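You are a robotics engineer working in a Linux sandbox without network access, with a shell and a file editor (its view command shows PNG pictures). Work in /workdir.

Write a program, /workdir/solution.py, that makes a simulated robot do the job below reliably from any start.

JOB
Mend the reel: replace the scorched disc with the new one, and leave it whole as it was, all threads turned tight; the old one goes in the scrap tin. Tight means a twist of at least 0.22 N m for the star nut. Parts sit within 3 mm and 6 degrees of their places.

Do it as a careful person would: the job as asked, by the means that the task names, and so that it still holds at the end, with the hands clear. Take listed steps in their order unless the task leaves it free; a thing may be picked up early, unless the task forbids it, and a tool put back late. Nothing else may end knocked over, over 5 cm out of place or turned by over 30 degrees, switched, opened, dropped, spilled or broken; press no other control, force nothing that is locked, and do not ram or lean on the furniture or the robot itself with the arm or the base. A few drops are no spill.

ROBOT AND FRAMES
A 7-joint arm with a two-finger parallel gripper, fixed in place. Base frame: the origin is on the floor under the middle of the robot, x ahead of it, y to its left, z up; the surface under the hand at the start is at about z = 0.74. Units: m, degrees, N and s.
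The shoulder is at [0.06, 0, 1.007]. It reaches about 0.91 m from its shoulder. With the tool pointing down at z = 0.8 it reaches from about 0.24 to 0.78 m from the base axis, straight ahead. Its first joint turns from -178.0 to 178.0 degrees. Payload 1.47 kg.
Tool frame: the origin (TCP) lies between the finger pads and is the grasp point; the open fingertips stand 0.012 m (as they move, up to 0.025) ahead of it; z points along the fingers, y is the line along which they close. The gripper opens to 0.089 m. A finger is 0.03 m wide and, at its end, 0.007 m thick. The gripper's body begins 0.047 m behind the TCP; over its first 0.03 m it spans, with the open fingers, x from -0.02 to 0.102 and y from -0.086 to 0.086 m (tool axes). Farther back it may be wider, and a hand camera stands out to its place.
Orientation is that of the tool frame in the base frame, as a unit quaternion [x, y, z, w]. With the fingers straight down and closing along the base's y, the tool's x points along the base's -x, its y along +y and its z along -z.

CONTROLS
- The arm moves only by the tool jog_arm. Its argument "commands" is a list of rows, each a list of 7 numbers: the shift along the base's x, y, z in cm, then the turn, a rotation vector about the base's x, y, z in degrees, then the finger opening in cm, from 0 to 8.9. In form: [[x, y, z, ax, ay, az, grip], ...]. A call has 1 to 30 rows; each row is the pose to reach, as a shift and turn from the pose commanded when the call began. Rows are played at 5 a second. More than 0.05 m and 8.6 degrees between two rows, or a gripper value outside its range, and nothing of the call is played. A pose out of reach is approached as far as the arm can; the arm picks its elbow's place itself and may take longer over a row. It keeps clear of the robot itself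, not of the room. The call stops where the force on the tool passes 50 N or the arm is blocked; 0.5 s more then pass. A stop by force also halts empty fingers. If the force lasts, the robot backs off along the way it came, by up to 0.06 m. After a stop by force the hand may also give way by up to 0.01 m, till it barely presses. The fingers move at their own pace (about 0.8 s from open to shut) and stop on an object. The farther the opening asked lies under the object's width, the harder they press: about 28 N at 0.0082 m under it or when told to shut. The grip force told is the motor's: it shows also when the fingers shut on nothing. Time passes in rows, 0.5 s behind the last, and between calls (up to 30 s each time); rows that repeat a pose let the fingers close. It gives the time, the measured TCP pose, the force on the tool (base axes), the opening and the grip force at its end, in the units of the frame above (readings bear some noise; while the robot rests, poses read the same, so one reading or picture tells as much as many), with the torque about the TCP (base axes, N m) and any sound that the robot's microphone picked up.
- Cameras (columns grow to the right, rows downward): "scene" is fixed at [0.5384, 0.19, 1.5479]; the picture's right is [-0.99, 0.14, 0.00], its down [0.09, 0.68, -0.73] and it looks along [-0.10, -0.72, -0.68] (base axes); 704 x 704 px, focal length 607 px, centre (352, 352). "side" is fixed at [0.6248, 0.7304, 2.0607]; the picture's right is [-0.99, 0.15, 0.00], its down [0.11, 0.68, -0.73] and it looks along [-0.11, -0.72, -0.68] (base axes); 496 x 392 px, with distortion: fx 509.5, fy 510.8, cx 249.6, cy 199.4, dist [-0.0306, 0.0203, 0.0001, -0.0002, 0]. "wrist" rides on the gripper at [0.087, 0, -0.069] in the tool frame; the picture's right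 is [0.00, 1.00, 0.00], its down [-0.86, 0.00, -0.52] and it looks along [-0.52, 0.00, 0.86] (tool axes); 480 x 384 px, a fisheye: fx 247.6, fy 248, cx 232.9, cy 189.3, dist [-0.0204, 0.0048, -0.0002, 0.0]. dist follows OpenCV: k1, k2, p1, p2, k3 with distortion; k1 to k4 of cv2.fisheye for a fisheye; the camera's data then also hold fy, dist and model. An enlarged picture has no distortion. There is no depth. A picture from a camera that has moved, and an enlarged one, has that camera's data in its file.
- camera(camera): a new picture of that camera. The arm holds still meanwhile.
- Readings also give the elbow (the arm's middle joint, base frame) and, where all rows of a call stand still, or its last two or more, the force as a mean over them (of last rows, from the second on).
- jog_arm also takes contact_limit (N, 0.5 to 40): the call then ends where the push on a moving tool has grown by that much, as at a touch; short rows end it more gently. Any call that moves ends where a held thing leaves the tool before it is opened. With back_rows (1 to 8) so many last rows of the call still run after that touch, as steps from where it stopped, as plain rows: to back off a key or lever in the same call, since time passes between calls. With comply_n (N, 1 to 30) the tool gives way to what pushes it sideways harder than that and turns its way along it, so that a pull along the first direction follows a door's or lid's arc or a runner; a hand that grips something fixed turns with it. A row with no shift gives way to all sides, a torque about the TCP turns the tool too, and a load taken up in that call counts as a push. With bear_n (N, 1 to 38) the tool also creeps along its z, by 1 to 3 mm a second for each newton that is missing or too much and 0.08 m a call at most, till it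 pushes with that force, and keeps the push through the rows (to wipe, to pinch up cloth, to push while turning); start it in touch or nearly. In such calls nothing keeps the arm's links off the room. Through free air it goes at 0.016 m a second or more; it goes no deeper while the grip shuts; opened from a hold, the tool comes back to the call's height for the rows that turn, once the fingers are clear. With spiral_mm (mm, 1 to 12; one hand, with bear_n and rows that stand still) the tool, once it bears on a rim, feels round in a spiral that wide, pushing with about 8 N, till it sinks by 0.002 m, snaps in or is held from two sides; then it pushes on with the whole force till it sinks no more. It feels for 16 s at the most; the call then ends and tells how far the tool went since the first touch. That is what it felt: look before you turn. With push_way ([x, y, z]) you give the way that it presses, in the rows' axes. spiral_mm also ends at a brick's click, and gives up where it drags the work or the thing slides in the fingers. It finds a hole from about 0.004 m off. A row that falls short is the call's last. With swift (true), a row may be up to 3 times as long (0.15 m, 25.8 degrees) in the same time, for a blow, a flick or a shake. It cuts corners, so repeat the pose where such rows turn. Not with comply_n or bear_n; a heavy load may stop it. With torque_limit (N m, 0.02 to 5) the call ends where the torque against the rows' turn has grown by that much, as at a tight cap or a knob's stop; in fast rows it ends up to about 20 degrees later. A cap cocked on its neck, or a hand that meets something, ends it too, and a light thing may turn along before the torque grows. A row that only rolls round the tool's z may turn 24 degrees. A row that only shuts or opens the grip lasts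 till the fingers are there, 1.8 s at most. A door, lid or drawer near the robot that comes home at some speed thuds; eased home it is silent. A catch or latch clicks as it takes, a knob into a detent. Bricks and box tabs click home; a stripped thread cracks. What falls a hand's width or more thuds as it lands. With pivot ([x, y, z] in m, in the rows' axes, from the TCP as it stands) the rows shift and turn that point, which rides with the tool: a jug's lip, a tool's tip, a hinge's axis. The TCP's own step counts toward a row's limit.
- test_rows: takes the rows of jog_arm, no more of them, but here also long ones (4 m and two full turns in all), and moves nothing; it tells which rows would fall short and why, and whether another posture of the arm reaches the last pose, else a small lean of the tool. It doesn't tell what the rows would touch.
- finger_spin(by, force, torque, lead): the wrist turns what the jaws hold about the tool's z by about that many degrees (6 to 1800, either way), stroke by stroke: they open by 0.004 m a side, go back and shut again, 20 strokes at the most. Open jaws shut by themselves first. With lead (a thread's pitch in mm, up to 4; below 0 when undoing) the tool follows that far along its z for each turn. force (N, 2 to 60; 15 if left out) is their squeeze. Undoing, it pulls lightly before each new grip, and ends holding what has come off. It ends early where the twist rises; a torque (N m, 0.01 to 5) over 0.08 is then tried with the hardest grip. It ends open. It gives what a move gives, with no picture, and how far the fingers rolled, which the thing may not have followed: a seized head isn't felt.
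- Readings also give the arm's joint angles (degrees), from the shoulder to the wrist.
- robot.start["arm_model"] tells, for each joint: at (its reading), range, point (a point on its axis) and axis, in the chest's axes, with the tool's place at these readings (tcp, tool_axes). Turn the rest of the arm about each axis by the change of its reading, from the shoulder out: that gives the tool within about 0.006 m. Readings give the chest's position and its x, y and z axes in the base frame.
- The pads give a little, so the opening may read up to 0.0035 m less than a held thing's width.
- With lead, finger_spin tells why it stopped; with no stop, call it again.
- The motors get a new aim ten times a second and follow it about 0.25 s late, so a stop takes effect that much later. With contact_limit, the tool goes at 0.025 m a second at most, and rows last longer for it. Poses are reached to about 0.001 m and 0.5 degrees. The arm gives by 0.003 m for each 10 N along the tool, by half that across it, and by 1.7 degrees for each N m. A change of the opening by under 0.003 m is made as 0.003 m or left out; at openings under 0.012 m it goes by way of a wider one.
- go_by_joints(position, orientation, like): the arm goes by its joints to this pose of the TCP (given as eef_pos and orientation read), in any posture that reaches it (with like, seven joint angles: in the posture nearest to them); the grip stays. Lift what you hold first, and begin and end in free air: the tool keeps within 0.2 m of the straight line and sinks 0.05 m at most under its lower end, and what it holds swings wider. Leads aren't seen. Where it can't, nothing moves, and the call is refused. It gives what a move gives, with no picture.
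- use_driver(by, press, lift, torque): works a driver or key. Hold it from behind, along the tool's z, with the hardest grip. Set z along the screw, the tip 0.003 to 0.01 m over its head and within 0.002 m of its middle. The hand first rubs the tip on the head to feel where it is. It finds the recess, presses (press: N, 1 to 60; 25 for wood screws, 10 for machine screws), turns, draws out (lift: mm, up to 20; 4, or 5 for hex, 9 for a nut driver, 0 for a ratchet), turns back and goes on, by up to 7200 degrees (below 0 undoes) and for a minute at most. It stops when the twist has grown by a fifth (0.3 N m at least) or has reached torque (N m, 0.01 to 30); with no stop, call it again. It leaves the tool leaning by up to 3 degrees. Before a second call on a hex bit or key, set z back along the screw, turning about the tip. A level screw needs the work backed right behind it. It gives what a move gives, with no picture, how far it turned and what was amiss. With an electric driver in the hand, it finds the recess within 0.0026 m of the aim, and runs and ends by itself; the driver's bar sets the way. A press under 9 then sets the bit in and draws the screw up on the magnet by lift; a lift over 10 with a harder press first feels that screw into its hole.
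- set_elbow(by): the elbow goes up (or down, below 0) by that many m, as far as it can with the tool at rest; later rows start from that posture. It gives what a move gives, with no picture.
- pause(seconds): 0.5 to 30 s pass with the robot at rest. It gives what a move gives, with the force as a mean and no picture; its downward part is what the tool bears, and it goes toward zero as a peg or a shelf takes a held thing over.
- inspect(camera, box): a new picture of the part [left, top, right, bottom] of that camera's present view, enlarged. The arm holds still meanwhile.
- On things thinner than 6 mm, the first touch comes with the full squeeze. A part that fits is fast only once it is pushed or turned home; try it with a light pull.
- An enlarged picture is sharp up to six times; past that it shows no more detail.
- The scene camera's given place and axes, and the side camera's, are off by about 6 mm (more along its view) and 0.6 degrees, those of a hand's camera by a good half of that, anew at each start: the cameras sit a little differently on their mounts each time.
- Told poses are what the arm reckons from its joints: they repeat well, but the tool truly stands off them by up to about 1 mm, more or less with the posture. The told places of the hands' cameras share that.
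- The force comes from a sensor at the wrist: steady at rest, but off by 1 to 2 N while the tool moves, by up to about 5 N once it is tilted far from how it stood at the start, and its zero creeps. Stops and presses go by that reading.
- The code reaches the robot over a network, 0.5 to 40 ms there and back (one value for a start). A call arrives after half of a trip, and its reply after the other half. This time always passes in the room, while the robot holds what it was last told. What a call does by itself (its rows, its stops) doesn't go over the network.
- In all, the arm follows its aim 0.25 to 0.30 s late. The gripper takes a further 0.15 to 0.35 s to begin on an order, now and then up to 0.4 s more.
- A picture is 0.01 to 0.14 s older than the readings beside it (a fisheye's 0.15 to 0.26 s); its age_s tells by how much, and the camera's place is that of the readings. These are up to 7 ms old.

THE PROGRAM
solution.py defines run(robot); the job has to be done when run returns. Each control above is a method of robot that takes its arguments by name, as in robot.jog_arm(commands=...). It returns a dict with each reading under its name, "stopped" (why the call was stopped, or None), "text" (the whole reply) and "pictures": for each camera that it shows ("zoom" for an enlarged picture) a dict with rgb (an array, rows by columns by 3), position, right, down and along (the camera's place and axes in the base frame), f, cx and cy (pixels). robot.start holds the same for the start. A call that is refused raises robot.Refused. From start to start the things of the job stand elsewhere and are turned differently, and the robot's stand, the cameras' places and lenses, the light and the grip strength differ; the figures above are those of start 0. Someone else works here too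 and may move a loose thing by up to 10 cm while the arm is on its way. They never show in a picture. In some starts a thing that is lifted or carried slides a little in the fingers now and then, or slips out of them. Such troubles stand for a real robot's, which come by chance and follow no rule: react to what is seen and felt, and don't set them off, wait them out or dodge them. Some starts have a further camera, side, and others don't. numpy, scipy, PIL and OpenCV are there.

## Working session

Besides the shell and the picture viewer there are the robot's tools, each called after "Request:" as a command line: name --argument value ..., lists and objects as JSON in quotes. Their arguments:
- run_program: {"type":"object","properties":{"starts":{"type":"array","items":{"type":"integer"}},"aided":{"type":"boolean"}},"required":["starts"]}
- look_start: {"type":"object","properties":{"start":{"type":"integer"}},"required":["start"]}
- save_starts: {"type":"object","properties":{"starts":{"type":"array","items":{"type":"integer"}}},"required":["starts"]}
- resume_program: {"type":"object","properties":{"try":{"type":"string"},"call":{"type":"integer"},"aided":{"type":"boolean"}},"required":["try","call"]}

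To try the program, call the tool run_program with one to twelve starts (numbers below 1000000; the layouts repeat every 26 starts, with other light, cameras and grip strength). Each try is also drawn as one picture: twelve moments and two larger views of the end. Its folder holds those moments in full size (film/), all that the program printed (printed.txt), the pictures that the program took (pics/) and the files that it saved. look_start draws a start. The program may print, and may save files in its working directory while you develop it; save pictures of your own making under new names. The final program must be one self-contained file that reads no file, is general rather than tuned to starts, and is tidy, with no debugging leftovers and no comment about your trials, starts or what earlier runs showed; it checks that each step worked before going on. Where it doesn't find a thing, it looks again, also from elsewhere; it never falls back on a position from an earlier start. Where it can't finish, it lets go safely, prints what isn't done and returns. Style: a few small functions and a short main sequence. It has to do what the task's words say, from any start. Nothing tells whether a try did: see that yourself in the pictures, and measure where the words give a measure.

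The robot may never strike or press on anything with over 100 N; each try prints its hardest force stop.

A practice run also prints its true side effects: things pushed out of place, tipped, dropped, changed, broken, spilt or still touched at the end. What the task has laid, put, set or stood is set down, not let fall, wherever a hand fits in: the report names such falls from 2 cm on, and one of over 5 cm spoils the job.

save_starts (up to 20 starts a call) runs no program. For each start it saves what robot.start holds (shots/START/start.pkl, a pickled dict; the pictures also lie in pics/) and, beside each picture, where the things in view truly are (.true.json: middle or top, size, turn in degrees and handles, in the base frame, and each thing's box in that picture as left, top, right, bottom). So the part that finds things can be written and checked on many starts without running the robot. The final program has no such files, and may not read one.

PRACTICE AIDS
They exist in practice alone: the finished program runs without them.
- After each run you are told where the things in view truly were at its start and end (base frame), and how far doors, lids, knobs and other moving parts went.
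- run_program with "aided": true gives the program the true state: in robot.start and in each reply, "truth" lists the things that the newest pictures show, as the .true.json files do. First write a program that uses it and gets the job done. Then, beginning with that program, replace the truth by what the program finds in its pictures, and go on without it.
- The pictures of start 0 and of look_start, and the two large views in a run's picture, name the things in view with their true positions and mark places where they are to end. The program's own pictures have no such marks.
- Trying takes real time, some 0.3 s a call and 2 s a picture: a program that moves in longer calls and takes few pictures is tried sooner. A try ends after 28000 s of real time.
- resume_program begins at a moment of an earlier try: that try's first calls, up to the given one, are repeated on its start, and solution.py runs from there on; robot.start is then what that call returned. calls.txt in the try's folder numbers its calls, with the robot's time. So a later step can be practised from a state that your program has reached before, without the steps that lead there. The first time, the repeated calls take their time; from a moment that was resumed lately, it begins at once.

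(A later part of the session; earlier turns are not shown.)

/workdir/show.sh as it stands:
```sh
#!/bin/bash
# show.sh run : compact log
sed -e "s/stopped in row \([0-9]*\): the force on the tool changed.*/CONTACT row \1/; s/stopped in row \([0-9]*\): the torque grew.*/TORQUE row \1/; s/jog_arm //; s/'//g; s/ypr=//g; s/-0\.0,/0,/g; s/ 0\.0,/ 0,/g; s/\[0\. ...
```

Request:
run_program --starts '[38,40,43,45,47,49]' --aided true

```text
start 38: the program ran to its end; ended at 3245 s after 2092 calls; force stops 0; side effects: none; picture: runs/030_start38/film.png
truly, at the start (base frame, m): new disc middle [0.524, -0.092, 0.745], turned -114.0 degrees; reel spool middle [0.66, 0.0, 0.802], turned -90.0 degrees; thrust collar middle [0.66, 0.0, 0.823], turned -90.0 degrees; spring pack middle [0.66, 0.0, 0.834], turned -90.0 degrees; star nut middle [0.66, 0.0, 0.849], turned -90.0 degrees; scrap top [0.648, -0.244, 0.744], turned -95.0 degrees
truly, at the end (base frame, m): 
210 the star nut had to be tipped over; trying again
165 - 254 star nut flip [-204.   68.    8.] tilt 180 => [-150.   23.    8.] tilt 0
997 FAILED star nut edge the star nut was not found [-199.   61.   20.] tilt 90
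1039 FAILED spring pack edge the hand had no room to lean [ -1. 202.  41.] tilt 75
1090 - 1116 thrust collar edge [-24. 226.   5.] tilt 180 => unseen
1172 the way was cut short (out of reach); trying again
1212 the thrust collar had to be tipped over; trying again
1143 - 1243 thrust collar lean [-85.  20.  16.] tilt 124 => unseen
1270 - 1298 thrust collar flange [-38.  -6.  71.] tilt 180 => [  0. 152.   5.] tilt 180
1349 - 1398 spool lean [-128.  -21.   40.] tilt 13 => [-140.  183.   28.] tilt 0
1494 the scorched disc had to be tipped over; trying again
1446 - 1520 scorched disc edge [-199. -210.   22.] tilt 90 => unseen
1590 the scorched disc had to be tipped over; trying again
1548 - 1615 scorched disc lean [-88. -60.  18.] tilt 138 => unseen
1680 the scorched disc had to be tipped over; trying again
1642 - 1705 scorched disc ratchet [-23. -25.  41.] tilt 156 => unseen
1811 the new disc had to be tipped over; trying again
1734 - 1837 new disc edge unseen => unseen
1902 the fingers missed the new disc; trying again
1935 the fingers missed the new disc; trying again
1973 the new disc had to be tipped over; trying again
1866 - 1998 new disc lean unseen => unseen
2064 the new disc left the fingers; trying again
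2027 - 2089 new disc ratchet unseen => unseen
joints -175..86 -101..58 -47..174 18..147 -52..127 15..161 -176..175

start 40: the program ran to its end; ended at 1181 s after 791 calls; force stops 0; side effects: none; picture: runs/030_start40/film.png
truly, at the start (base frame, m): new disc middle [0.734, 0.102, 0.745], turned -82.0 degrees; reel spool middle [0.71, 0.25, 0.802], turned -90.0 degrees; thrust collar middle [0.71, 0.25, 0.823], turned -90.0 degrees; spring pack middle [0.71, 0.25, 0.834], turned -90.0 degrees; star nut middle [0.71, 0.25, 0.849], turned -90.0 degrees; scrap top [0.545, 0.121, 0.744], turned 119.0 degrees; scrap tin middle [0.545, 0.121, 0.751], turned 119.0 degrees
truly, at the end (base frame, m): brass ratchet middle [0.71, 0.25, 0.776], turned -90.0 degrees; new disc middle [0.499, 0.471, 0.753], turned 129.0 degrees; reel spool middle [0.692, -0.017, 0.768], turned -90.0 degrees; thrust collar middle [0.47, 0.371, 0.756], turned -125.0 degrees; spring pack middle [0.563, 0.415, 0.752], turned 35.0 degrees; star nut middle [0.576, 0.319, 0.748], turned 85.0 degrees; scorched disc middle [0.486, 0.497, 0.745], turned 117.0 degrees; scrap top [0.545, 0.121, 0.744], turned 119.0 degrees; scrap tin middle [0.545, 0.121, 0.751], turned 119.0 degrees
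120 FAILED star nut flip the fingers missed the star nut [-133.   70.    8.] tilt 0
161 FAILED spring pack edge the hand had no room to lean [-141.  169.   38.] tilt 77
630 FAILED thrust collar edge the thrust collar was not found [-239.  124.   16.] tilt 90
682 - 729 spool lean [-115.  -34.   50.] tilt 0 => [ -22. -267.   28.] tilt 0
769 FAILED scorched disc edge the hand had no room to lean [-223.  253.   36.] tilt 48
787 FAILED new disc edge the hand had no room to lean [-220.  249.   38.] tilt 61
joints -10..102 -51..91 -57..32 20..128 -41..29 29..100 -151..175

start 43: the program ran to its end; ended at 2494 s after 1629 calls; force stops 0; side effects: none; picture: runs/030_start43/film.png
truly, at the start (base frame, m): new disc middle [0.566, 0.079, 0.745], turned -19.0 degrees; reel spool middle [0.66, 0.3, 0.802], turned -90.0 degrees; thrust collar middle [0.66, 0.3, 0.823], turned -90.0 degrees; spring pack middle [0.66, 0.3, 0.834], turned -90.0 degrees; star nut middle [0.66, 0.3, 0.849], turned -90.0 degrees; scrap top [0.753, -0.039, 0.744], turned -108.0 degrees
truly, at the end (base frame, m): 
138 FAILED star nut flip the star nut left the fingers [-156.   76.    8.] tilt 180
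220 the spring pack left the fingers; trying again
250 the spring pack left the fingers; trying again
298 the spring pack had to be tipped over; trying again
188 - 336 spring pack edge [-170.  143.   12.] tilt 90 => [   1. -150.    7.] tilt 0
362 - 393 spring pack flange [-36.  23.  73.] tilt 0 => [  -0. -150.    7.] tilt 0
445 the spring pack left the fingers; trying again
483 the spring pack had to be tipped over; trying again
415 - 510 spring pack edge [-167.  144.   12.] tilt 90 => [   1. -149.    7.] tilt 180
595 the thrust collar had to be tipped over; trying again
606 the thrust collar left the fingers; trying again
559 - 632 thrust collar edge [-159.  162.   16.] tilt 90 => [-140. -100.    5.] tilt 0
698 the thrust collar had to be tipped over; trying again
657 - 725 thrust collar lean [ 7. 91. 16.] tilt 52 => [-140. -100.    5.] tilt 0
750 - 779 thrust collar flange [-35.   8.  71.] tilt 0 => [-139.  -99.    5.] tilt 0
847 the fingers missed the spool; trying again
861 the fingers missed the spool; trying again
875 the fingers missed the spool; trying again
830 - 900 spool lean [-120.   13.   40.] tilt 13 => unseen
1179 the scorched disc had to be tipped over; trying again
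952 - 1205 scorched disc edge unseen => unseen
1273 the scorched disc left the fingers; trying again
1234 - 1298 scorched disc lean unseen => unseen
1365 the scorched disc had to be tipped over; trying again
1327 - 1390 scorched disc ratchet unseen => unseen
1453 the new disc had to be tipped over; trying again
1417 - 1479 new disc edge unseen => unseen
1508 - 1534 new disc lean unseen => unseen
1601 the new disc had to be tipped over; trying again
1563 - 1626 new disc ratchet unseen => unseen
joints -50..103 -31..75 -78..44 31..154 -59..72 25..104 -175..175

start 45: the program ran to its end; ended at 2138 s after 1312 calls; force stops 0; side effects: none; picture: runs/030_start45/film.png
truly, at the start (base frame, m): new disc middle [0.507, -0.033, 0.745], turned -5.0 degrees; reel spool middle [0.66, 0.1, 0.802], turned -90.0 degrees; thrust collar middle [0.66, 0.1, 0.823], turned -90.0 degrees; spring pack middle [0.66, 0.1, 0.834], turned -90.0 degrees; star nut middle [0.66, 0.1, 0.849], turned -90.0 degrees; scrap top [0.642, -0.157, 0.744], turned -36.0 degrees; scrap tin middle [0.642, -0.157, 0.751], turned -36.0 degrees
truly, at the end (base frame, m): brass ratchet middle [0.661, 0.1, 0.776], turned -93.0 degrees; new disc middle [0.524, -0.014, 0.745], turned 98.0 degrees; reel spool middle [0.457, 0.213, 0.768], turned -91.0 degrees; thrust collar middle [0.576, 0.248, 0.745], turned 26.0 degrees; spring pack middle [0.645, 0.305, 0.752], turned -164.0 degrees; star nut middle [0.51, 0.095, 0.748], turned 92.0 degrees; scrap top [0.642, -0.157, 0.744], turned -36.0 degrees; scrap tin middle [0.642, -0.157, 0.751], turned -36.0 degrees; leaflet middle [0.898, 0.154, 0.873], turned -75.0 degrees
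165 the star nut had to be tipped over; trying again
137 - 192 star nut flip [-205.   17.    8.] tilt 180 => [-150.    0.    8.] tilt 0
255 the star nut had to be tipped over; trying again
217 - 282 star nut edge [-200.    7.   20.] tilt 90 => [-149.    0.    8.] tilt 0
307 - 336 star nut flange [-38. -17.  74.] tilt 0 => [-150.    1.    8.] tilt 0
400 the star nut had to be tipped over; trying again
361 - 427 star nut lean [-91. -23.  14.] tilt 37 => [-149.    0.    8.] tilt 0
511 the spring pack had to be tipped over; trying again
475 - 537 spring pack edge [ -6. 202.  12.] tilt 90 => [  1. 149.   7.] tilt 0
562 - 592 spring pack flange [-30. -15.  73.] tilt 0 => [  1. 149.   7.] tilt 0
606 FAILED spring pack edge the hand had no room to lean [ -9. 197.  41.] tilt 63
693 the thrust collar had to be tipped over; trying again
657 - 719 thrust collar edge [-135.  178.   16.] tilt 90 => [-80. 150.   5.] tilt 0
782 the thrust collar left the fingers; trying again
823 the thrust collar had to be tipped over; trying again
744 - 849 thrust collar lean [-84. -17.  17.] tilt 64 => [-79. 151.   5.] tilt 0
874 - 902 thrust collar flange [-41. -13.  71.] tilt 0 => [-79. 151.   5.] tilt 0
953 - 1000 spool lean [-112.   41.   47.] tilt 4 => [-199.  120.   28.] tilt 0
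1040 FAILED scorched disc edge the hand had no room to lean [-59. 287.  38.] tilt 59
1104 the new disc had to be tipped over; trying again
1066 - 1130 new disc edge [-200. -140.   22.] tilt 90 => [-139. -110.    5.] tilt 180
1196 the new disc had to be tipped over; trying again
1155 - 1222 new disc lean [-31.  92.  19.] tilt 136 => [-139. -109.    5.] tilt 180
1285 the new disc had to be tipped over; trying again
1247 - 1311 new disc ratchet [-16.  33.  42.] tilt 155 => [-139. -109.    5.] tilt 180
joints -116..106 -51..92 -77..112 20..148 -77..64 19..102 -172..165

start 47: the program ran to its end; ended at 2486 s after 1500 calls; force stops 0; side effects: none; picture: runs/030_start47/film.png
truly, at the start (base frame, m): new disc middle [0.636, -0.056, 0.745], turned 125.0 degrees; reel spool middle [0.66, 0.25, 0.802], turned -90.0 degrees; thrust collar middle [0.66, 0.25, 0.823], turned -90.0 degrees; spring pack middle [0.66, 0.25, 0.834], turned -90.0 degrees; star nut middle [0.66, 0.25, 0.849], turned -90.0 degrees; scrap top [0.73, 0.064, 0.744], turned -94.0 degrees
truly, at the end (base frame, m): brass ratchet middle [0.66, 0.25, 0.776], turned -90.0 degrees; new disc middle [0.412, 0.178, 0.788], turned 147.0 degrees; reel spool middle [0.557, 0.428, 0.768], turned -91.0 degrees; thrust collar middle [0.611, 0.099, 0.745], turned -68.0 degrees; spring pack middle [0.491, 0.299, 0.747], turned 139.0 degrees; star nut middle [0.563, 0.198, 0.748], turned -58.0 degrees; scorched disc middle [0.412, 0.175, 0.762], turned -135.0 degrees; scrap top [0.73, 0.064, 0.744], turned -94.0 degrees; scrap tin middle [0.73, 0.064, 0.751], turned -94.0 degrees
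198 the star nut had to be tipped over; trying again
172 - 227 star nut flip [-198.  -11.    8.] tilt 180 => [-150.    2.    8.] tilt 0
308 the star nut had to be tipped over; trying again
270 - 354 star nut edge [-199.    0.   20.] tilt 90 => [-150.    1.    8.] tilt 0
400 - 429 star nut flange [-39. -12.  74.] tilt 0 => [-150.    1.    8.] tilt 0
511 the fingers missed the star nut; trying again
548 the fingers missed the star nut; trying again
569 the fingers missed the star nut; trying again
589 the fingers missed the star nut; trying again
609 the fingers missed the star nut; trying again
629 the fingers missed the star nut; trying again
649 the fingers missed the star nut; trying again
669 the fingers missed the star nut; trying again
669 FAILED star nut lean the star nut could not be put in place [-98. -49.   8.] tilt 0
711 FAILED spring pack edge the spring pack left the fingers [-168.   53.    7.] tilt 0
799 the thrust collar had to be tipped over; trying again
761 - 843 thrust collar edge [-114. -192.   16.] tilt 90 => [ -59. -149.    5.] tilt 180
981 the thrust collar had to be tipped over; trying again
919 - 1011 thrust collar lean [-91.  18.  16.] tilt 90 => [ -58. -149.    5.] tilt 180
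1034 FAILED thrust collar flange the thrust collar left the fingers [ -51. -149.    5.] tilt 180
1087 - 1134 spool lean [-114.   42.   46.] tilt 5 => [-100.  181.   28.] tilt 0
1224 the fingers missed the scorched disc; trying again
1261 the fingers missed the scorched disc; trying again
1298 the fingers missed the scorched disc; trying again
1335 the fingers missed the scorched disc; trying again
1371 the fingers missed the scorched disc; trying again
1407 the fingers missed the scorched disc; trying again
1444 the fingers missed the scorched disc; trying again
1481 the fingers missed the scorched disc; trying again
1481 FAILED scorched disc edge the scorched disc could not be put in place [-250.  -70.   22.] tilt 90
1496 FAILED new disc edge the way was cut short (stopped in row 3: the force on the tool changed by as much as was asked; the commanded pose now lies on the row's line, as far along as the tool got) [-249.  -69.   50.] tilt 4
joints -169..81 -84..86 -47..154 61..143 -84..94 19..125 -175..173

start 49: the program ran to its end; ended at 2174 s after 1363 calls; force stops 0; side effects: rl disc worn was dropped, not set down; picture: runs/030_start49/film.png
truly, at the start (base frame, m): new disc middle [0.34, -0.396, 0.745], turned 19.0 degrees; reel spool middle [0.538, -0.396, 0.802], turned -135.0 degrees; thrust collar middle [0.538, -0.396, 0.823], turned -135.0 degrees; spring pack middle [0.538, -0.396, 0.834], turned -135.0 degrees; star nut middle [0.538, -0.396, 0.849], turned -135.0 degrees; scrap top [0.42, -0.557, 0.744], turned -144.0 degrees; scrap tin middle [0.42, -0.557, 0.751], turned -144.0 degrees
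truly, at the end (base frame, m): 
169 the star nut left the fingers; trying again
137 - 197 star nut flip [-203.   17.    8.] tilt 180 => [-150.    0.    8.] tilt 0
211 FAILED star nut edge the star nut left the fingers [-200.   37.    8.] tilt 180
292 the spring pack left the fingers; trying again
330 the spring pack had to be tipped over; trying again
260 - 356 spring pack edge [ -8. 203.  12.] tilt 90 => [ -0. 150.   7.] tilt 0
381 - 409 spring pack flange [-43.  -4.  73.] tilt 0 => [ -0. 150.   7.] tilt 0
423 FAILED spring pack edge the hand had no room to lean [-11. 198.  40.] tilt 76
510 the thrust collar had to be tipped over; trying again
474 - 569 thrust collar edge [-127.  183.   16.] tilt 90 => [-67. 228.   5.] tilt 0
635 the thrust collar had to be tipped over; trying again
594 - 661 thrust collar lean [-49.  90.  16.] tilt 60 => [-149.   90.    5.] tilt 0
686 - 714 thrust collar flange [-34.  -1.  71.] tilt 0 => [-149.   90.    5.] tilt 0
765 - 812 spool lean [-112.    7.   42.] tilt 16 => [-111.  211.   28.] tilt 0
912 the scorched disc had to be tipped over; trying again
860 - 938 scorched disc edge [-281.  141.   22.] tilt 90 => [-220.  -70.    5.] tilt 0
958 FAILED scorched disc lean the scorched disc left the fingers [-156.   38.    6.] tilt 178
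1018 the new disc had to be tipped over; trying again
982 - 1044 new disc edge [-168. -209.   22.] tilt 90 => [-111. -140.    5.] tilt 180
1106 the fingers missed the new disc; trying again
1142 the fingers missed the new disc; trying again
1176 the new disc left the fingers; trying again
1209 the fingers missed the new disc; trying again
1246 the new disc had to be tipped over; trying again
1069 - 1271 new disc lean [-88.  47.  18.] tilt 141 => [-111. -140.    5.] tilt 180
1335 the new disc had to be tipped over; trying again
1296 - 1360 new disc ratchet [-28. -25.  41.] tilt 157 => unseen
joints -103..59 -33..92 -66..58 21..154 -72..65 18..107 -155..165
```

```bash
cd /workdir; cat tr.sh; ./tr.sh 030_start47 455 572 170 | grep -v "pause\|inspect" | cut -c1-230 | head -120
```

```text
#!/bin/bash
# tr.sh run from to [width]
./show.sh runs/$1 ${4:-190} | awk -v a=$2 -v b=$3 '/^[0-9]+ /{n=$1} n>=a&&n<=b' | grep -v -E '^[0-9]+ (t[0-9]+ pause|inspect|camera)' | sed -e 's/ j7 [-0-9.]*//; s/ Tz [-0-9.]*//; s/contact_limit/cl/; s/stopped in row/STOP/'
456 t736 {rows: 1, last: [0, 0, 0, 0, 0, 0, 8.9]} p [447.6 183.9 914.9] yaw -133.8 F [0, -0.54, 0.25] o 0.0888  
457 t737 {rows: 6, last: [6.41, -2.53, 0, 0, 0, 45.0, 8.9]} p [511.5 158.7 914.7] yaw -89.0 F [0.1, -0.4, 0.1] o 0.0888  
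   > side_looks (star nut,Pose([509.6 247.9 756. ] [30.  0.  0.] s=0.89)) -> Pose([510.3 247.9 757.9] [30.   1.7  1. ] s=0.80)
460 t742 {rows: 1, last: [0, 0, 0, 0, 0, 0, 5.5]} p [511.7 158.8 914.9] yaw -89.0 F [-0.12, -0.59, 0.11] o 0.0547  
461 t746 {rows: 16, last: [-0.07, 4.64, -0.52, 0, 0, 124.79, 5.5]} p [510.7 205.  909.2] yaw 35.7 F [0, -0.5, -0.1] o 0.0547  
462 t749 {rows: 15, last: [-0.07, 4.35, -0.48, 0, 0, 116.99, 5.5]} p [510.2 248.7 904.8] yaw 152.8 F [-0.1, -0.6, 0.3] o 0.0547  
463 t754 {cl: 10, rows: 3, last: [0, 0, -10.86, 0, 0, 0, 5.5]} p [510.2 248.9 796.3] yaw 152.7 F [-0.1, -0.7, 0.2] o 0.0547  
464 t756 {cl: 3, rows: 7, last: [0, 0, -3.0, 0, 0, 0, 5.5]} p [510.1 249.1 765.6] yaw 152.8 F [0, -0.4, 0.3] o 0.0547  
465 t758 {rows: 2, last: [0, 0, 0, 0, 0, 0, 2.9]} p [510.3 249.2 765.9] yaw 152.8 F [0, -0.48, 0.43] o 0.0391  
466 t759 {cl: 12, rows: 5, last: [0, 0, 2.0, 0, 0, 0, 2.9]} p [510.  248.6 786.1] yaw 152.8 F [-0.1, -0.4, -0.6] o 0.0391  
467 t760 {rows: 3, last: [0, 0, 11.86, 0, 0, 0, 2.9]} p [510.  247.9 904.9] yaw 152.7 F [-0.3, -0.5, -0.6] o 0.0391  
468 t765 {rows: 19, last: [6.2, -4.55, 0, 0, 0, -151.78, 2.9]} p [572.5 203.6 904.5] yaw 1.1 F [-0.3, -0.6, -0.9] o 0.0391  
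469 t769 {cl: 10, rows: 3, last: [0, 0, -9.85, 0, 0, 0, 2.9]} p [571.9 203.3 805.8] yaw 1.3 F [-0.2, -0.5, -0.5] o 0.0391  
470 t771 {cl: 3, rows: 7, last: [0, 0, -3.0, 0, 0, 0, 2.9]} p [572.1 203.3 786.4] yaw 1.3 F [-1.0, -0.7, 1.0] o 0.0391 CONTACT row 7
      T star nut [0.572, 0.204, 0.769] yaw -59.0 tilt 0 [0.76, 0.777]
471 t772 {rows: 1, last: [0, 0, 0, 0, 0, 0, 5.5]} p [572.1 203.3 786.4] yaw 1.3 F [-0.26, -0.67, 0.36] o 0.0547  
      T star nut [0.57, 0.204, 0.755] yaw -62.0 tilt 36 [0.732, 0.778]
472 t774 {rows: 2, last: [0, 0, 5.0, 0, 0, 0, 5.5]} p [571.9 203.2 836. ] yaw 1.3 F [-0.1, -0.7, 0.0] o 0.0547  
473 t775 {rows: 3, last: [0, 0, 8.86, 0, 0, 0, 8.9]} p [571.5 203.1 925.3] yaw 1.3 F [0, -0.9, 0.0] o 0.0888  
#### recover star nut lean [-90. -44.  15.] tilt 36
===== shift_part (.,.,star nut,park)
475 t776 {rows: 1, last: [0, 0, 0, 0, 0, 0, 8.9]} p [571.8 203.  924.8] yaw 1.3 F [-0.06, -0.72, 0.07] o 0.0888  
476 t781 {rows: 23, last: [-0.8, -1.35, -2.0, 0, 0, 179.02, 8.9]} p [563.7 189.8 905.1] yaw -179.9 F [-0.2, -0.6, 0.2] o 0.0888  
   > resting (star nut,[0.5638 0.1888 0.756 ],0.0900) -> (Pose([568.2 203.4 756. ] [5. 0. 0.] s=0.93),Pose([587.3 183.2 778. ] [15.  0.  0.] s=0.35))
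479 t784 {rows: 1, last: [0, 0, 0, 0, 0, 0, 5.9]} p [563.6 189.7 905.1] yaw 179.9 F [-0.1, -0.61, 0.3] o 0.0589  
480 t788 {rows: 19, last: [0.23, 0.75, 0, 0, 0, -151.49, 5.9]} p [566.4 197.  905.3] yaw 28.4 F [-0.3, -0.9, 0.3] o 0.0589  
481 t792 {rows: 18, last: [0.22, 0.71, 0, 0, 0, -143.51, 5.9]} p [568.8 203.6 904.9] yaw -115.1 F [0.1, -0.8, 0.0] o 0.0589  
482 t797 {cl: 10, rows: 3, last: [0, 0, -9.4, 0, 0, 0, 5.9]} p [568.8 204.1 810.9] yaw -115.0 F [0, -0.8, 0.3] o 0.0589  
   > resting (star nut,[0.5682 0.2034 0.756 ],0.0250) -> (Pose([566.  206.7 756. ] [10.  0.  0.] s=0.56),Pose([586.2 188.8 778. ] [25.  0.  0.] s=0.17))
   > close_look (star nut,Pose([568.2 203.4 756. ] [5. 0. 0.] s=0.93)) -> Pose([566.2 206.5 756. ] [ 7.2 -0.   0. ] s=0.56)
485 t799 {rows: 3, last: [0, 0, 9.4, 0, 0, 0, 8.9]} p [568.1 204.4 905.1] yaw -114.9 F [-0.2, -0.6, -0.1] o 0.0888  
486 t805 {rows: 26, last: [-0.15, 9.0, 1.0, 0, 0, -154.02, 8.9]} p [566.9 294.4 914.5] yaw 91.2 F [-0.2, -0.5, 0.4] o 0.0888  
489 t807 {rows: 1, last: [0, 0, 0, 0, 0, 0, 8.9]} p [566.9 294.3 915.1] yaw 91.0 F [-0.26, -0.65, 0.3] o 0.0888  
490 t809 {rows: 6, last: [-6.32, -2.74, 0, 0, 0, 45.0, 8.9]} p [503.2 266.7 914.7] yaw 136.1 F [-0.3, -0.5, 0.3] o 0.0888  
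493 t810 {rows: 1, last: [0, 0, 0, 0, 0, 0, 8.9]} p [503.7 266.5 914.6] yaw 136.0 F [-0.15, -0.52, 0.12] o 0.0888  
494 t814 {rows: 17, last: [0.11, -6.36, 0, 0, 0, -135.0, 8.9]} p [505.2 204.2 915. ] yaw 1.0 F [-0.2, -0.5, 0.2] o 0.0888  
495 t818 {rows: 17, last: [0.11, -6.36, 0, 0, 0, -135.0, 8.9]} p [506.5 139.9 914.9] yaw -134.0 F [0.3, -1.0, 0.3] o 0.0888  
498 t820 {rows: 1, last: [0, 0, 0, 0, 0, 0, 8.9]} p [506.4 140.  914.9] yaw -134.0 F [-0.11, -0.66, 0.36] o 0.0888  
499 t822 {rows: 6, last: [6.41, -2.53, 0, 0, 0, 45.0, 8.9]} p [570.2 114.1 915.1] yaw -89.0 F [0.1, -0.6, 0.3] o 0.0888  
   > side_looks (star nut,Pose([568.2 203.4 756. ] [5. 0. 0.] s=0.93)) -> Pose([565.  204.1 765.1] [150.  30.   0.] s=0.76)
502 t826 {rows: 1, last: [0, 0, 0, 0, 0, 0, 5.79]} p [570.1 114.1 915. ] yaw -89.0 F [-0.15, -0.59, 0.22] o 0.058  
503 t833 {rows: 30, last: [-0.27, 8.95, -1.0, 0, 0, -120.98, 5.79]} p [567.4 203.7 905.1] yaw 150.0 F [-0.2, -0.8, 0.2] o 0.058  
504 t837 {cl: 10, rows: 3, last: [0, 0, -9.56, 0, 0, 0, 5.79]} p [567.4 204.  809.5] yaw 149.7 F [-0.2, -0.6, 0.5] o 0.058  
505 t839 {cl: 3, rows: 7, last: [0, 0, -3.0, 0, 0, 0, 5.79]} p [567.7 203.9 783.5] yaw 149.7 F [0.1, -0.7, 0.5] o 0.058 CONTACT row 7
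506 t840 {rows: 1, last: [0.06, 0.1, 0.2, 0, 0, 0, 5.79]} p [567.7 205.  785.5] yaw 149.9 F [-0.2, -0.6, 0.2] o 0.058  
507 t841 {rows: 1, last: [-0.84, 0.35, 2.39, 0, 0, 0, 5.79]} p [559.3 208.1 809.4] yaw 149.7 F [-0.2, -0.6, 0.4] o 0.058  
508 t843 {cl: 3, rows: 7, last: [0, 0, -3.0, 0, 0, 0, 5.79]} p [559.7 209.2 783.3] yaw 149.7 F [0, -0.8, 0.7] o 0.058 CONTACT row 7
509 t844 {rows: 1, last: [0.04, 0.18, 0.2, 0, 0, 0, 5.79]} p [560.3 210.1 785.7] yaw 149.9 F [0, -0.6, 0.2] o 0.058  
510 t845 {rows: 2, last: [0, 0, 0, 0, 0, 0, 3.19]} p [559.9 210.4 785.9] yaw 149.7 F [0.04, -0.48, 1.17] o 0.0324  
511 t846 {rows: 1, last: [0, 0, 0, 0, 0, 0, 5.79]} p [559.9 210.4 784.8] yaw 149.7 F [-0.21, -0.74, 1.24] o 0.058  
      T star nut [0.567, 0.202, 0.754] yaw -60.0 tilt 32 [0.732, 0.776]
the fingers missed the star nut; trying again
512 t848 {rows: 3, last: [0, 0, 11.97, 0, 0, 0, 8.9]} p [559.7 210.2 904.6] yaw 149.7 F [-0.2, -0.6, -0.1] o 0.0888  
513 t851 {rows: 16, last: [0.27, -0.26, 0, 0, 0, -123.87, 8.9]} p [562.8 208.1 904.7] yaw 26.2 F [-0.1, -0.8, 0.4] o 0.0888  
514 t855 {rows: 15, last: [0.25, -0.25, 0, 0, 0, -116.13, 8.9]} p [565.1 205.2 905. ] yaw -90.2 F [0.1, -0.8, 0.1] o 0.0888  
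   > resting (star nut,[0.565  0.2041 0.7651],0.0900) -> (Pose([561.6 203.  756. ] [10.  0.  0.] s=0.62),Pose([594.1 176.1 778. ] [25.  0.  0.] s=0.29))
517 t858 {rows: 1, last: [0, 0, 0, 0, 0, 0, 5.9]} p [565.2 205.3 905. ] yaw -90.0 F [0.1, -0.67, 0.17] o 0.0589  
518 t859 {rows: 3, last: [-0.34, -0.11, 0, 0, 0, -20.0, 5.9]} p [562.1 204.4 905.3] yaw -110.4 F [-0.1, -0.7, 0.3] o 0.0589  
519 t863 {cl: 10, rows: 3, last: [0, 0, -9.4, 0, 0, 0, 5.9]} p [561.9 203.4 810.7] yaw -110.1 F [-0.1, -0.3, 0.5] o 0.0589  
   > resting (star nut,[0.5616 0.203  0.756 ],0.0250) -> (Pose([562.7 204.1 756. ] [10.  0.  0.] s=0.56),Pose([575.  178.4 756. ] [0. 0. 0.] s=0.18))
   > close_look (star nut,Pose([561.6 203.  756. ] [10.  0.  0.] s=0.62)) -> Pose([562.7 204.1 756. ] [ 9.1 -0.  -0. ] s=0.56)
522 t866 {rows: 3, last: [0, 0, 9.4, 0, 0, 0, 8.9]} p [561.7 203.9 905.4] yaw -110.1 F [-0.1, -0.7, 0.2] o 0.0888  
523 t872 {rows: 26, last: [-0.15, 9.0, 1.0, 0, 0, -159.02, 8.9]} p [560.5 293.7 915.7] yaw 91.2 F [-0.1, -0.8, 0.4] o 0.0888  
526 t874 {rows: 1, last: [0, 0, 0, 0, 0, 0, 8.9]} p [560.3 293.6 915.4] yaw 91.0 F [-0.17, -0.7, 0.36] o 0.0888  
527 t875 {rows: 6, last: [-6.32, -2.74, 0, 0, 0, 45.0, 8.9]} p [497. 267. 915.] yaw 136.1 F [-0.2, -0.8, 0.2] o 0.0888  
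530 t877 {rows: 1, last: [0, 0, 0, 0, 0, 0, 8.9]} p [497.1 267.  914.9] yaw 135.8 F [-0.05, -0.69, 0.38] o 0.0888  
531 t881 {rows: 17, last: [0.11, -6.36, 0, 0, 0, -135.0, 8.9]} p [498.5 203.2 915.2] yaw 0.7 F [-0.3, -0.6, 0.4] o 0.0888  
532 t885 {rows: 17, last: [0.11, -6.36, 0, 0, 0, -135.0, 8.9]} p [499.6 140.  915. ] yaw -133.8 F [0, -0.5, 0.4] o 0.0888  
535 t887 {rows: 1, last: [0, 0, 0, 0, 0, 0, 8.9]} p [499.8 139.9 915.1] yaw -133.8 F [-0.02, -0.55, 0.38] o 0.0888  
536 t889 {rows: 6, last: [6.41, -2.53, 0, 0, 0, 45.0, 8.9]} p [563.4 113.9 914.4] yaw -89.1 F [-0.3, -0.7, 0.7] o 0.0888  
   > side_looks (star nut,Pose([561.6 203.  756. ] [10.  0.  0.] s=0.62)) -> Pose([561.3 202.8 763.6] [150.  30.   0.] s=0.80)
539 t892 {rows: 1, last: [0, 0, 0, 0, 0, 0, 5.79]} p [563.1 113.9 914.5] yaw -89.0 F [-0.26, -0.69, 0.58] o 0.058  
540 t899 {rows: 30, last: [0.03, 8.86, -1.0, 0, 0, -120.98, 5.79]} p [564.1 202.8 905.8] yaw 150.1 F [-0.3, -0.6, 0.4] o 0.058  
541 t904 {cl: 10, rows: 3, last: [0, 0, -9.7, 0, 0, 0, 5.79]} p [563.8 203.2 808. ] yaw 149.9 F [-0.1, -0.6, 0.6] o 0.058  
542 t906 {cl: 3, rows: 7, last: [0, 0, -3.0, 0, 0, 0, 5.79]} p [563.7 203.2 783.7] yaw 149.9 F [-0.6, -0.7, 1.6] o 0.058 CONTACT row 7
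543 t906 {rows: 1, last: [0.02, 0.16, 0.2, 0, 0, 0, 5.79]} p [563.8 204.4 785.9] yaw 150.0 F [-0.1, -0.7, 0.5] o 0.058  
544 t907 {rows: 1, last: [-0.8, 0.29, 2.23, 0, 0, 0, 5.79]} p [555.5 206.8 807.5] yaw 149.9 F [-0.3, -0.9, 0.5] o 0.058  
545 t909 {cl: 3, rows: 7, last: [0, 0, -3.0, 0, 0, 0, 5.79]} p [556.1 207.1 783.5] yaw 149.9 F [-0.8, -0.9, 1.7] o 0.058 CONTACT row 7
546 t910 {rows: 1, last: [0.04, 0.1, 0.2, 0, 0, 0, 5.79]} p [555.8 208.1 785.8] yaw 149.9 F [-0.2, -0.8, 0.6] o 0.058  
547 t912 {rows: 2, last: [0, 0, 0, 0, 0, 0, 3.19]} p [555.8 208.1 785.8] yaw 149.9 F [-0.24, -0.71, 0.48] o 0.032  
548 t913 {rows: 1, last: [0, 0, 0, 0, 0, 0, 5.79]} p [555.8 208.1 785.8] yaw 149.9 F [-0.23, -0.72, 0.47] o 0.058  
      T star nut [0.563, 0.198, 0.748] yaw -58.0 tilt 0 [0.74, 0.756]
the fingers missed the star nut; trying again
549 t914 {rows: 3, last: [0, 0, 11.95, 0, 0, 0, 8.9]} p [556.  207.8 905.5] yaw 149.9 F [-0.2, -0.3, 0.8] o 0.0888  
550 t921 {rows: 30, last: [0.52, -0.43, 0, 0, 0, 120.0, 8.9]} p [561.6 204.7 905.1] yaw -89.8 F [-0.3, -0.7, 0.3] o 0.0888  
   > resting (star nut,[0.5613 0.2028 0.7636],0.0900) -> (Pose([561.3 197.2 756. ] [0. 0. 0.] s=0.89),Pose([593.8 177.1 778. ] [55.  0.  0.] s=0.32))
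553 t924 {rows: 1, last: [0, 0, 0, 0, 0, 0, 5.9]} p [561.9 204.  905.1] yaw -89.8 F [-0.37, -0.52, 0.48] o 0.0589  
554 t928 {rows: 17, last: [0, -0.28, 0, 0, 0, 135.0, 5.9]} p [561.8 201.2 904.5] yaw 45.0 F [-0.3, -1.1, 0.6] o 0.0589  
555 t932 {rows: 17, last: [0, -0.28, 0, 0, 0, 135.0, 5.9]} p [561.9 198.  904.9] yaw -179.7 F [-0.2, -0.7, 0.6] o 0.0589  
556 t936 {cl: 10, rows: 3, last: [0, 0, -9.4, 0, 0, 0, 5.9]} p [561.7 197.9 810.4] yaw -179.9 F [-0.2, -0.6, 0.3] o 0.0589  
   > resting (star nut,[0.5613 0.1972 0.756 ],0.0250) -> (Pose([562.4 197.2 756. ] [0. 0. 0.] s=0.87),Pose([574.7 221.9 756. ] [55.  0.  0.] s=0.14))
   > close_look (star nut,Pose([561.3 197.2 756. ] [0. 0. 0.] s=0.89)) -> Pose([562.1 197.7 756. ] [1.6 0.  0. ] s=0.87)
559 t938 {rows: 3, last: [0, 0, 9.4, 0, 0, 0, 5.5]} p [561.1 198.2 905.1] yaw -179.9 F [-0.2, -0.6, 0.6] o 0.0547  
560 t943 {rows: 19, last: [0.04, 0.02, 0, 0, 0, -149.2, 5.5]} p [562.2 198.6 904.7] yaw 30.7 F [-0.4, -0.6, 0.6] o 0.0547  
561 t947 {rows: 19, last: [0.04, 0.02, 0, 0, 0, -149.2, 5.5]} p [562.6 199.  905. ] yaw -118.2 F [-0.2, -0.7, 0.5] o 0.0547  
562 t952 {cl: 10, rows: 3, last: [0, 0, -10.85, 0, 0, 0, 5.5]} p [562.2 198.3 796.5] yaw -118.2 F [-0.1, -0.5, 0.6] o 0.0547  
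563 t954 {cl: 3, rows: 7, last: [0, 0, -3.0, 0, 0, 0, 5.5]} p [562.6 198.4 783.8] yaw -118.2 F [-0.7, -0.6, 0.9] o 0.0547 CONTACT row 5
564 t954 {rows: 1, last: [0.05, 0.07, 0.2, 0, 0, 0, 5.5]} p [563.2 199.5 786.1] yaw -118.2 F [-0.2, -0.7, 0.6] o 0.0547  
565 t955 {rows: 1, last: [-0.48, -0.87, 1.07, 0, 0, 0, 5.5]} p [558.3 190.6 796.6] yaw -118.2 F [-0.1, -0.6, 0.5] o 0.0547  
566 t957 {cl: 3, rows: 7, last: [0, 0, -3.0, 0, 0, 0, 5.5]} p [558.4 190.2 783.5] yaw -118.2 F [-0.1, -1.0, 1.3] o 0.0552 CONTACT row 5
567 t958 {rows: 1, last: [0.06, 0.05, 0.2, 0, 0, 0, 5.5]} p [559.  191.5 785.7] yaw -118.2 F [-0.4, -0.6, 0.5] o 0.0547  
568 t959 {rows: 2, last: [0, 0, 0, 0, 0, 0, 2.9]} p [559.  191.4 785.7] yaw -118.2 F [-0.24, -0.68, 0.58] o 0.0288  
569 t960 {rows: 1, last: [0, 0, 0, 0, 0, 0, 5.5]} p [559.  191.4 785.6] yaw -118.2 F [-0.33, -0.69, 0.63] o 0.0547  
the fingers missed the star nut; trying again
570 t962 {rows: 3, last: [0.37, 0.75, 11.95, 0, 0, 0, 8.9]} p [562.4 199.  905.7] yaw -118.2 F [-0.5, -0.4, 0.5] o 0.0888  
   > resting (star nut,[0.5621 0.1977 0.756 ],0.0900) -> (Pose([562.1 197.7 756. ] [0. 0. 0.] s=0.88),Pose([590.1 176.4 778. ] [40.  0.  0.] s=0.34))
```

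```bash
cd /workdir; ./tr.sh 030_start47 1170 1262 170 | grep -v "pause\|inspect" | grep "T \|>\|CONTACT\|trying\|###\|cl: 3\|rows: 2, last: .0, 0, 0, 0, 0, 0" | cut -c1-200 | head -50; echo; ./tr.sh 030_start40 180 330 170 | grep "T \|>\|CONTACT\|trying\|###" | cut -c1-200 | head -30; echo;  ./tr.sh 030_start38 270 400 170 | grep "T \|>\|CONTACT\|trying\|###" | cut -c1-200 | head -24
```

```text
1170 t1967 {rows: 2, last: [0, 0, 0, 0, 0, 0, 3.38]} p [510.  112.4 766.9] yaw 91.0 F [-0.5, -0.47, 1.1] o 0.0432  
      T scorched disc [0.51, 0.107, 0.745] yaw -99.0 tilt 0 [0.74, 0.75]
      T scorched disc [0.51, 0.107, 0.882] yaw -99.0 tilt 0 [0.877, 0.888]
      T scorched disc [0.41, 0.176, 0.883] yaw -56.0 tilt 15 [0.871, 0.894]
      T scorched disc [0.41, 0.176, 0.778] yaw -56.0 tilt 15 [0.766, 0.789]
      T scorched disc [0.409, 0.176, 0.779] yaw -104.0 tilt 84 [0.753, 0.804]
1175 t1979 {cl: 2, rows: 12, last: [0, 0, -6.0, 0, 0, 0, 3.38]} p [424.7 160.7 769.5] yaw 134.3 F [0.8, -0.4, 1.9] o 0.0432 CONTACT row 5
      T scorched disc [0.41, 0.176, 0.762] yaw -106.0 tilt 84 [0.736, 0.788]
      T scorched disc [0.411, 0.175, 0.762] yaw -135.0 tilt 90 [0.736, 0.788]
#### recover scorched disc edge [-250.  -70.   22.] tilt 90
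   > resting (scorched disc,[0.4439 0.1485 0.75  ],0.0900) -> (Pose([426.4 169.3 750. ] [0. 0. 0.] s=0.25),Pose([394.6 172.6 750. ] [0. 0. 0.] s=0.14))
   > resting (scorched disc,[0.4439 0.1485 0.75  ],0.3500) -> (Pose([566.2 196.  750. ] [0. 0. 0.] s=0.62),Pose([611.8 101.1 750. ] [0. 0. 0.] s=0.50))
   > resting (scorched disc,[0.5662 0.196  0.75  ],0.0900) -> (Pose([565.1 197.1 750. ] [0. 0. 0.] s=0.45),Pose([602.3 143.4 750. ] [0. 0. 0.] s=0.23))
   > resting (scorched disc,[0.5651 0.1971 0.75  ],0.0250) -> (Pose([576.  183.9 750. ] [0. 0. 0.] s=0.36),Pose([574.9 211.3 750. ] [0. 0. 0.] s=0.30))
   > close_look (scorched disc,Pose([565.1 197.1 750. ] [0. 0. 0.] s=0.45)) -> Pose([575.8 183.9 750. ] [ 0. -0. -0.] s=0.36)
   > side_looks (scorched disc,Pose([565.1 197.1 750. ] [0. 0. 0.] s=0.45)) -> Pose([560.8 195.6 756.4] [-135.   30.    0.] s=0.60)
1218 t2038 {cl: 3, rows: 7, last: [0, 0, -3.0, 0, 0, 0, 5.99]} p [562.5 197.9 783.3] yaw -135.0 F [-0.9, -0.4, 1.3] o 0.0596 CONTACT row 6
1221 t2041 {cl: 3, rows: 7, last: [0, 0, -3.0, 0, 0, 0, 5.99]} p [555.7 191.2 783.3] yaw -135.0 F [-0.5, -0.6, 0.9] o 0.0596 CONTACT row 6
1223 t2044 {rows: 2, last: [0, 0, 0, 0, 0, 0, 3.39]} p [555.5 191.3 785.3] yaw -135.0 F [-0.44, -0.9, 0.65] o 0.0336  
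the fingers missed the scorched disc; trying again
   > resting (scorched disc,[0.5608 0.1956 0.7564],0.0900) -> (Pose([564.1 195.6 750. ] [0. 0. 0.] s=0.58),Pose([609.  109.1 750. ] [0. 0. 0.] s=0.31))
   > resting (scorched disc,[0.5641 0.1956 0.75  ],0.0250) -> (Pose([576.1 183.6 750. ] [0. 0. 0.] s=0.35),Pose([551.  196.7 750. ] [0. 0. 0.] s=0.32))
   > close_look (scorched disc,Pose([564.1 195.6 750. ] [0. 0. 0.] s=0.58)) -> Pose([576.8 183.4 750. ] [-0.  0. -0.] s=0.35)
   > side_looks (scorched disc,Pose([564.1 195.6 750. ] [0. 0. 0.] s=0.58)) -> Pose([560.6 195.7 756. ] [-135.   30.    0.] s=0.62)
1255 t2098 {cl: 3, rows: 7, last: [0, 0, -3.0, 0, 0, 0, 5.99]} p [562.5 197.6 783.1] yaw -134.8 F [-0.8, -0.4, 0.9] o 0.06 CONTACT row 6
1258 t2101 {cl: 3, rows: 7, last: [0, 0, -3.0, 0, 0, 0, 5.99]} p [555.9 191.5 783.2] yaw -134.8 F [-1.0, -0.3, 1.3] o 0.06 CONTACT row 6
1260 t2103 {rows: 2, last: [0, 0, 0, 0, 0, 0, 3.39]} p [555.5 191.8 785.3] yaw -134.8 F [-0.45, -0.48, 0.64] o 0.034  
the fingers missed the scorched disc; trying again

      T thrust collar [0.518, 0.337, 0.775] yaw -89.0 tilt 0 [0.77, 0.78]
   > in_hand (thrust collar) -> Pose([ 0.4  0.6 17.1] [  91.    -0.  -179.9] s=0.78)
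183 t298 {cl: 3, rows: 8, last: [0, 0, -3.76, 0, 0, 0, 2.3]} p [518.3 337.5 766.6] yaw 91.0 F [0.2, -0.4, 0.2] o 0.0323 CONTACT row 8
      T thrust collar [0.518, 0.337, 0.745] yaw -89.0 tilt 0 [0.74, 0.75]
   > lower (Pose([ 0.4  0.6 17.1] [  91.    -0.  -179.9] s=0.78),0.7500) -> -0.0005
   > resting (thrust collar,[0.5191 0.3377 0.75  ],0.0900) -> (Pose([519.1 338.6 750. ] [0. 0. 0.] s=0.94),Pose([561.9 412.5 750. ] [0. 0. 0.] s=0.42))
   > resting (thrust collar,[0.5191 0.3386 0.75  ],0.0250) -> (Pose([518.2 338.6 750. ] [0. 0. 0.] s=0.95),Pose([540.1 314.2 750. ] [0. 0. 0.] s=0.17))
   > close_look (thrust collar,Pose([519.1 338.6 750. ] [0. 0. 0.] s=0.94)) -> Pose([518.6 337.5 749.9] [0. 0. 0.] s=0.95)
   > shift_part (thrust collar,park) -> None
#### make thrust collar edge
   > resting (thrust collar,[0.5186 0.3375 0.7499],0.0900) -> (Pose([518.6 338.4 750. ] [0. 0. 0.] s=0.94),Pose([561.4 412.3 750. ] [0. 0. 0.] s=0.44))
   > resting (thrust collar,[0.5186 0.3384 0.75  ],0.0250) -> (Pose([518.6 338.4 750. ] [0. 0. 0.] s=0.95),Pose([540.4 314.  750. ] [0. 0. 0.] s=0.17))
   > close_look (thrust collar,Pose([518.6 338.4 750. ] [0. 0. 0.] s=0.94)) -> Pose([518.8 337.4 749.9] [0. 0. 0.] s=0.95)
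205 t336 {cl: 2, rows: 12, last: [0, 0, -6.0, 0, 0, 0, 2.36]} p [452.  379.8 766.1] yaw -38.9 F [0.1, -3.2, 0.7] o 0.0323 CONTACT row 6
      T thrust collar [0.469, 0.366, 0.757] yaw 142.0 tilt 84 [0.74, 0.775]
      T thrust collar [0.47, 0.37, 0.756] yaw -129.0 tilt 90 [0.736, 0.777]
      T thrust collar [0.47, 0.371, 0.756] yaw -125.0 tilt 90 [0.735, 0.777]
#### recover thrust collar edge [-239.  124.   16.] tilt 90
   > resting (thrust collar,[0.5077 0.3566 0.75  ],0.0900) -> (Pose([562.3 411.2 750. ] [0. 0. 0.] s=0.44),Pose([473.2 371.7 750. ] [0. 0. 0.] s=0.35))
   > resting (thrust collar,[0.5623 0.4112 0.75  ],0.0250) -> (Pose([561.4 403.6 750. ] [0. 0. 0.] s=0.26),Pose([561.4 422.1 750. ] [0. 0. 0.] s=0.17))
   > close_look (thrust collar,Pose([562.3 411.2 750. ] [0. 0. 0.] s=0.44)) -> Pose([561.  404.3 750. ] [ 0. -0.  0.] s=0.26)
   > side_looks (thrust collar,Pose([562.3 411.2 750. ] [0. 0. 0.] s=0.44)) -> Pose([566.8 415.1 757.1] [75. 30.  0.] s=0.50)
   > resting (thrust collar,[0.4732 0.3717 0.75  ],0.0250) -> (Pose([474.9 359.1 750. ] [0. 0. 0.] s=0.34),Pose([482.5 377.6 750. ] [0. 0. 0.] s=0.20))
   > close_look (thrust collar,Pose([473.2 371.7 750. ] [0. 0. 0.] s=0.35)) -> Pose([474.7 357.9 750. ] [-0.  0. -0.] s=0.34)
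   > side_looks (thrust collar,Pose([473.2 371.7 750. ] [0. 0. 0.] s=0.35)) -> Pose([467.  374.1 758. ] [150.  89.   0.] s=0.55)
   > resting (thrust collar,[0.5077 0.3566 0.75  ],0.3500) -> (Pose([562.3 412.6 750. ] [0. 0. 0.] s=0.53),Pose([720.5 289.4 816. ] [0. 0. 0.] s=0.39))
   > resting (thrust collar,[0.5623 0.4126 0.75  ],0.0900) -> (Pose([568.2 413.4 750. ] [0. 0. 0.] s=0.45),Pose([477.4 375.6 750. ] [0. 0. 0.] s=0.30))
   > resting (thrust collar,[0.5682 0.4134 0.75  ],0.0250) -> (Pose([566.5 414.3 750. ] [0. 0. 0.] s=0.26),Pose([592.5 391.6 750. ] [0. 0. 0.] s=0.13))
   > close_look (thrust collar,Pose([568.2 413.4 750. ] [0. 0. 0.] s=0.45)) -> Pose([566.5 414.  750. ] [-0. -0.  0.] s=0.26)
   > side_looks (thrust collar,Pose([568.2 413.4 750. ] [0. 0. 0.] s=0.45)) -> Pose([566.9 415.3 757.6] [75. 30.  0.] s=0.51)

      T star nut [0.46, 0.058, 0.781] yaw 63.0 tilt 15 [0.766, 0.796]
      T star nut [0.46, 0.055, 0.784] yaw 16.0 tilt 84 [0.754, 0.814]
272 t455 {cl: 2, rows: 13, last: [0, 0, -6.0, 0, 0, 0, 3.48]} p [458.6  77.5 768. ] yaw -83.4 F [1.1, -0.4, 0.9] o 0.0441 CONTACT row 7
      T star nut [0.46, 0.056, 0.76] yaw 15.0 tilt 84 [0.73, 0.79]
      T star nut [0.461, 0.058, 0.76] yaw 6.0 tilt 90 [0.731, 0.788]
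#### recover star nut edge [-199.   61.   20.] tilt 90
   > resting (star nut,[0.4267 0.0883 0.756 ],0.0900) -> (Pose([463.7  55.8 756. ] [20.  0.  0.] s=0.33),Pose([463.7  82.7 756. ] [35.  0.  0.] s=0.16))
   > resting (star nut,[0.4637 0.0558 0.756 ],0.0250) -> (Pose([461.5  53.6 756. ] [0. 0. 0.] s=0.34),Pose([488.3  33.4 756. ] [20.  0.  0.] s=0.13))
   > close_look (star nut,Pose([463.7  55.8 756. ] [20.  0.  0.] s=0.33)) -> Pose([460.6  53.4 756. ] [-2.  0. -0.] s=0.34)
   > side_looks (star nut,Pose([463.7  55.8 756. ] [20.  0.  0.] s=0.33)) -> Pose([461.1  63.2 760.4] [90. 89. -0.] s=0.46)
   > resting (star nut,[0.4267 0.0883 0.756 ],0.3500) -> (Pose([521.9 -90.9 756. ] [55.  0.  0.] s=0.57),Pose([445.4  52.8 756. ] [35.  0.  0.] s=0.40))
   > resting (star nut,[ 0.5219 -0.0909  0.756 ],0.0900) -> (Pose([523.1 -92.  756. ] [40.  0.  0.] s=0.49),Pose([588.  -65.1 778. ] [15.  0.  0.] s=0.32))
   > resting (star nut,[ 0.5231 -0.092   0.756 ],0.0250) -> (Pose([519.7 -97.6 756. ] [30.  0.  0.] s=0.46),Pose([547.7 -67.4 756. ] [20.  0.  0.] s=0.13))
   > close_look (star nut,Pose([523.1 -92.  756. ] [40.  0.  0.] s=0.49)) -> Pose([519.8 -97.9 756. ] [30.6 -0.  -0. ] s=0.46)
   > side_looks (star nut,Pose([523.1 -92.  756. ] [40.  0.  0.] s=0.49)) -> Pose([523.7 -94.5 748.9] [150.    1.7   1. ] s=0.44)
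   > resting (star nut,[ 0.588  -0.0651  0.778 ],0.0250) -> (Pose([585.8 -71.9 778. ] [20.  0.  0.] s=0.33),Pose([610.4 -78.6 778. ] [5. 0. 0.] s=0.17))
   > close_look (star nut,Pose([588.  -65.1 778. ] [15.  0.  0.] s=0.32)) -> Pose([587. -72. 778.] [19.7 -0.   0. ] s=0.33)
   > side_looks (star nut,Pose([588.  -65.1 778. ] [15.  0.  0.] s=0.32)) -> Pose([605.6 -41.  771.9] [15. 45.  0.] s=0.46)
   > resting (star nut,[0.4267 0.0883 0.756 ],0.3500) -> (Pose([751.5  82.7 756. ] [55.  0.  0.] s=0.42),Pose([464.1  67.8 756. ] [40.  0.  0.] s=0.40))
   > resting (star nut,[0.4267 0.0883 0.756 ],0.3500) -> (Pose([ 518.2 -100.2  756. ] [30.  0.  0.] s=0.50),Pose([456.6  58.4 756. ] [50.  0.  0.] s=0.43))
   > resting (star nut,[ 0.5182 -0.1002  0.756 ],0.0900) -> (Pose([521.6 -96.9 756. ] [10.  0.  0.] s=0.47))
   > resting (star nut,[ 0.5216 -0.0969  0.756 ],0.0250) -> (Pose([520.5 -90.2 756. ] [35.  0.  0.] s=0.47),Pose([ 527.2 -115.9  756. ] [35.  0.  0.] s=0.12))
   > close_look (star nut,Pose([521.6 -96.9 756. ] [10.  0.  0.] s=0.47)) -> Pose([519.8 -89.7 756. ] [33.5 -0.   0. ] s=0.47)
   > side_looks (star nut,Pose([521.6 -96.9 756. ] [10.  0.  0.] s=0.47)) -> Pose([523.3 -94.7 748.2] [-105.     1.7    1. ] s=0.45)
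```

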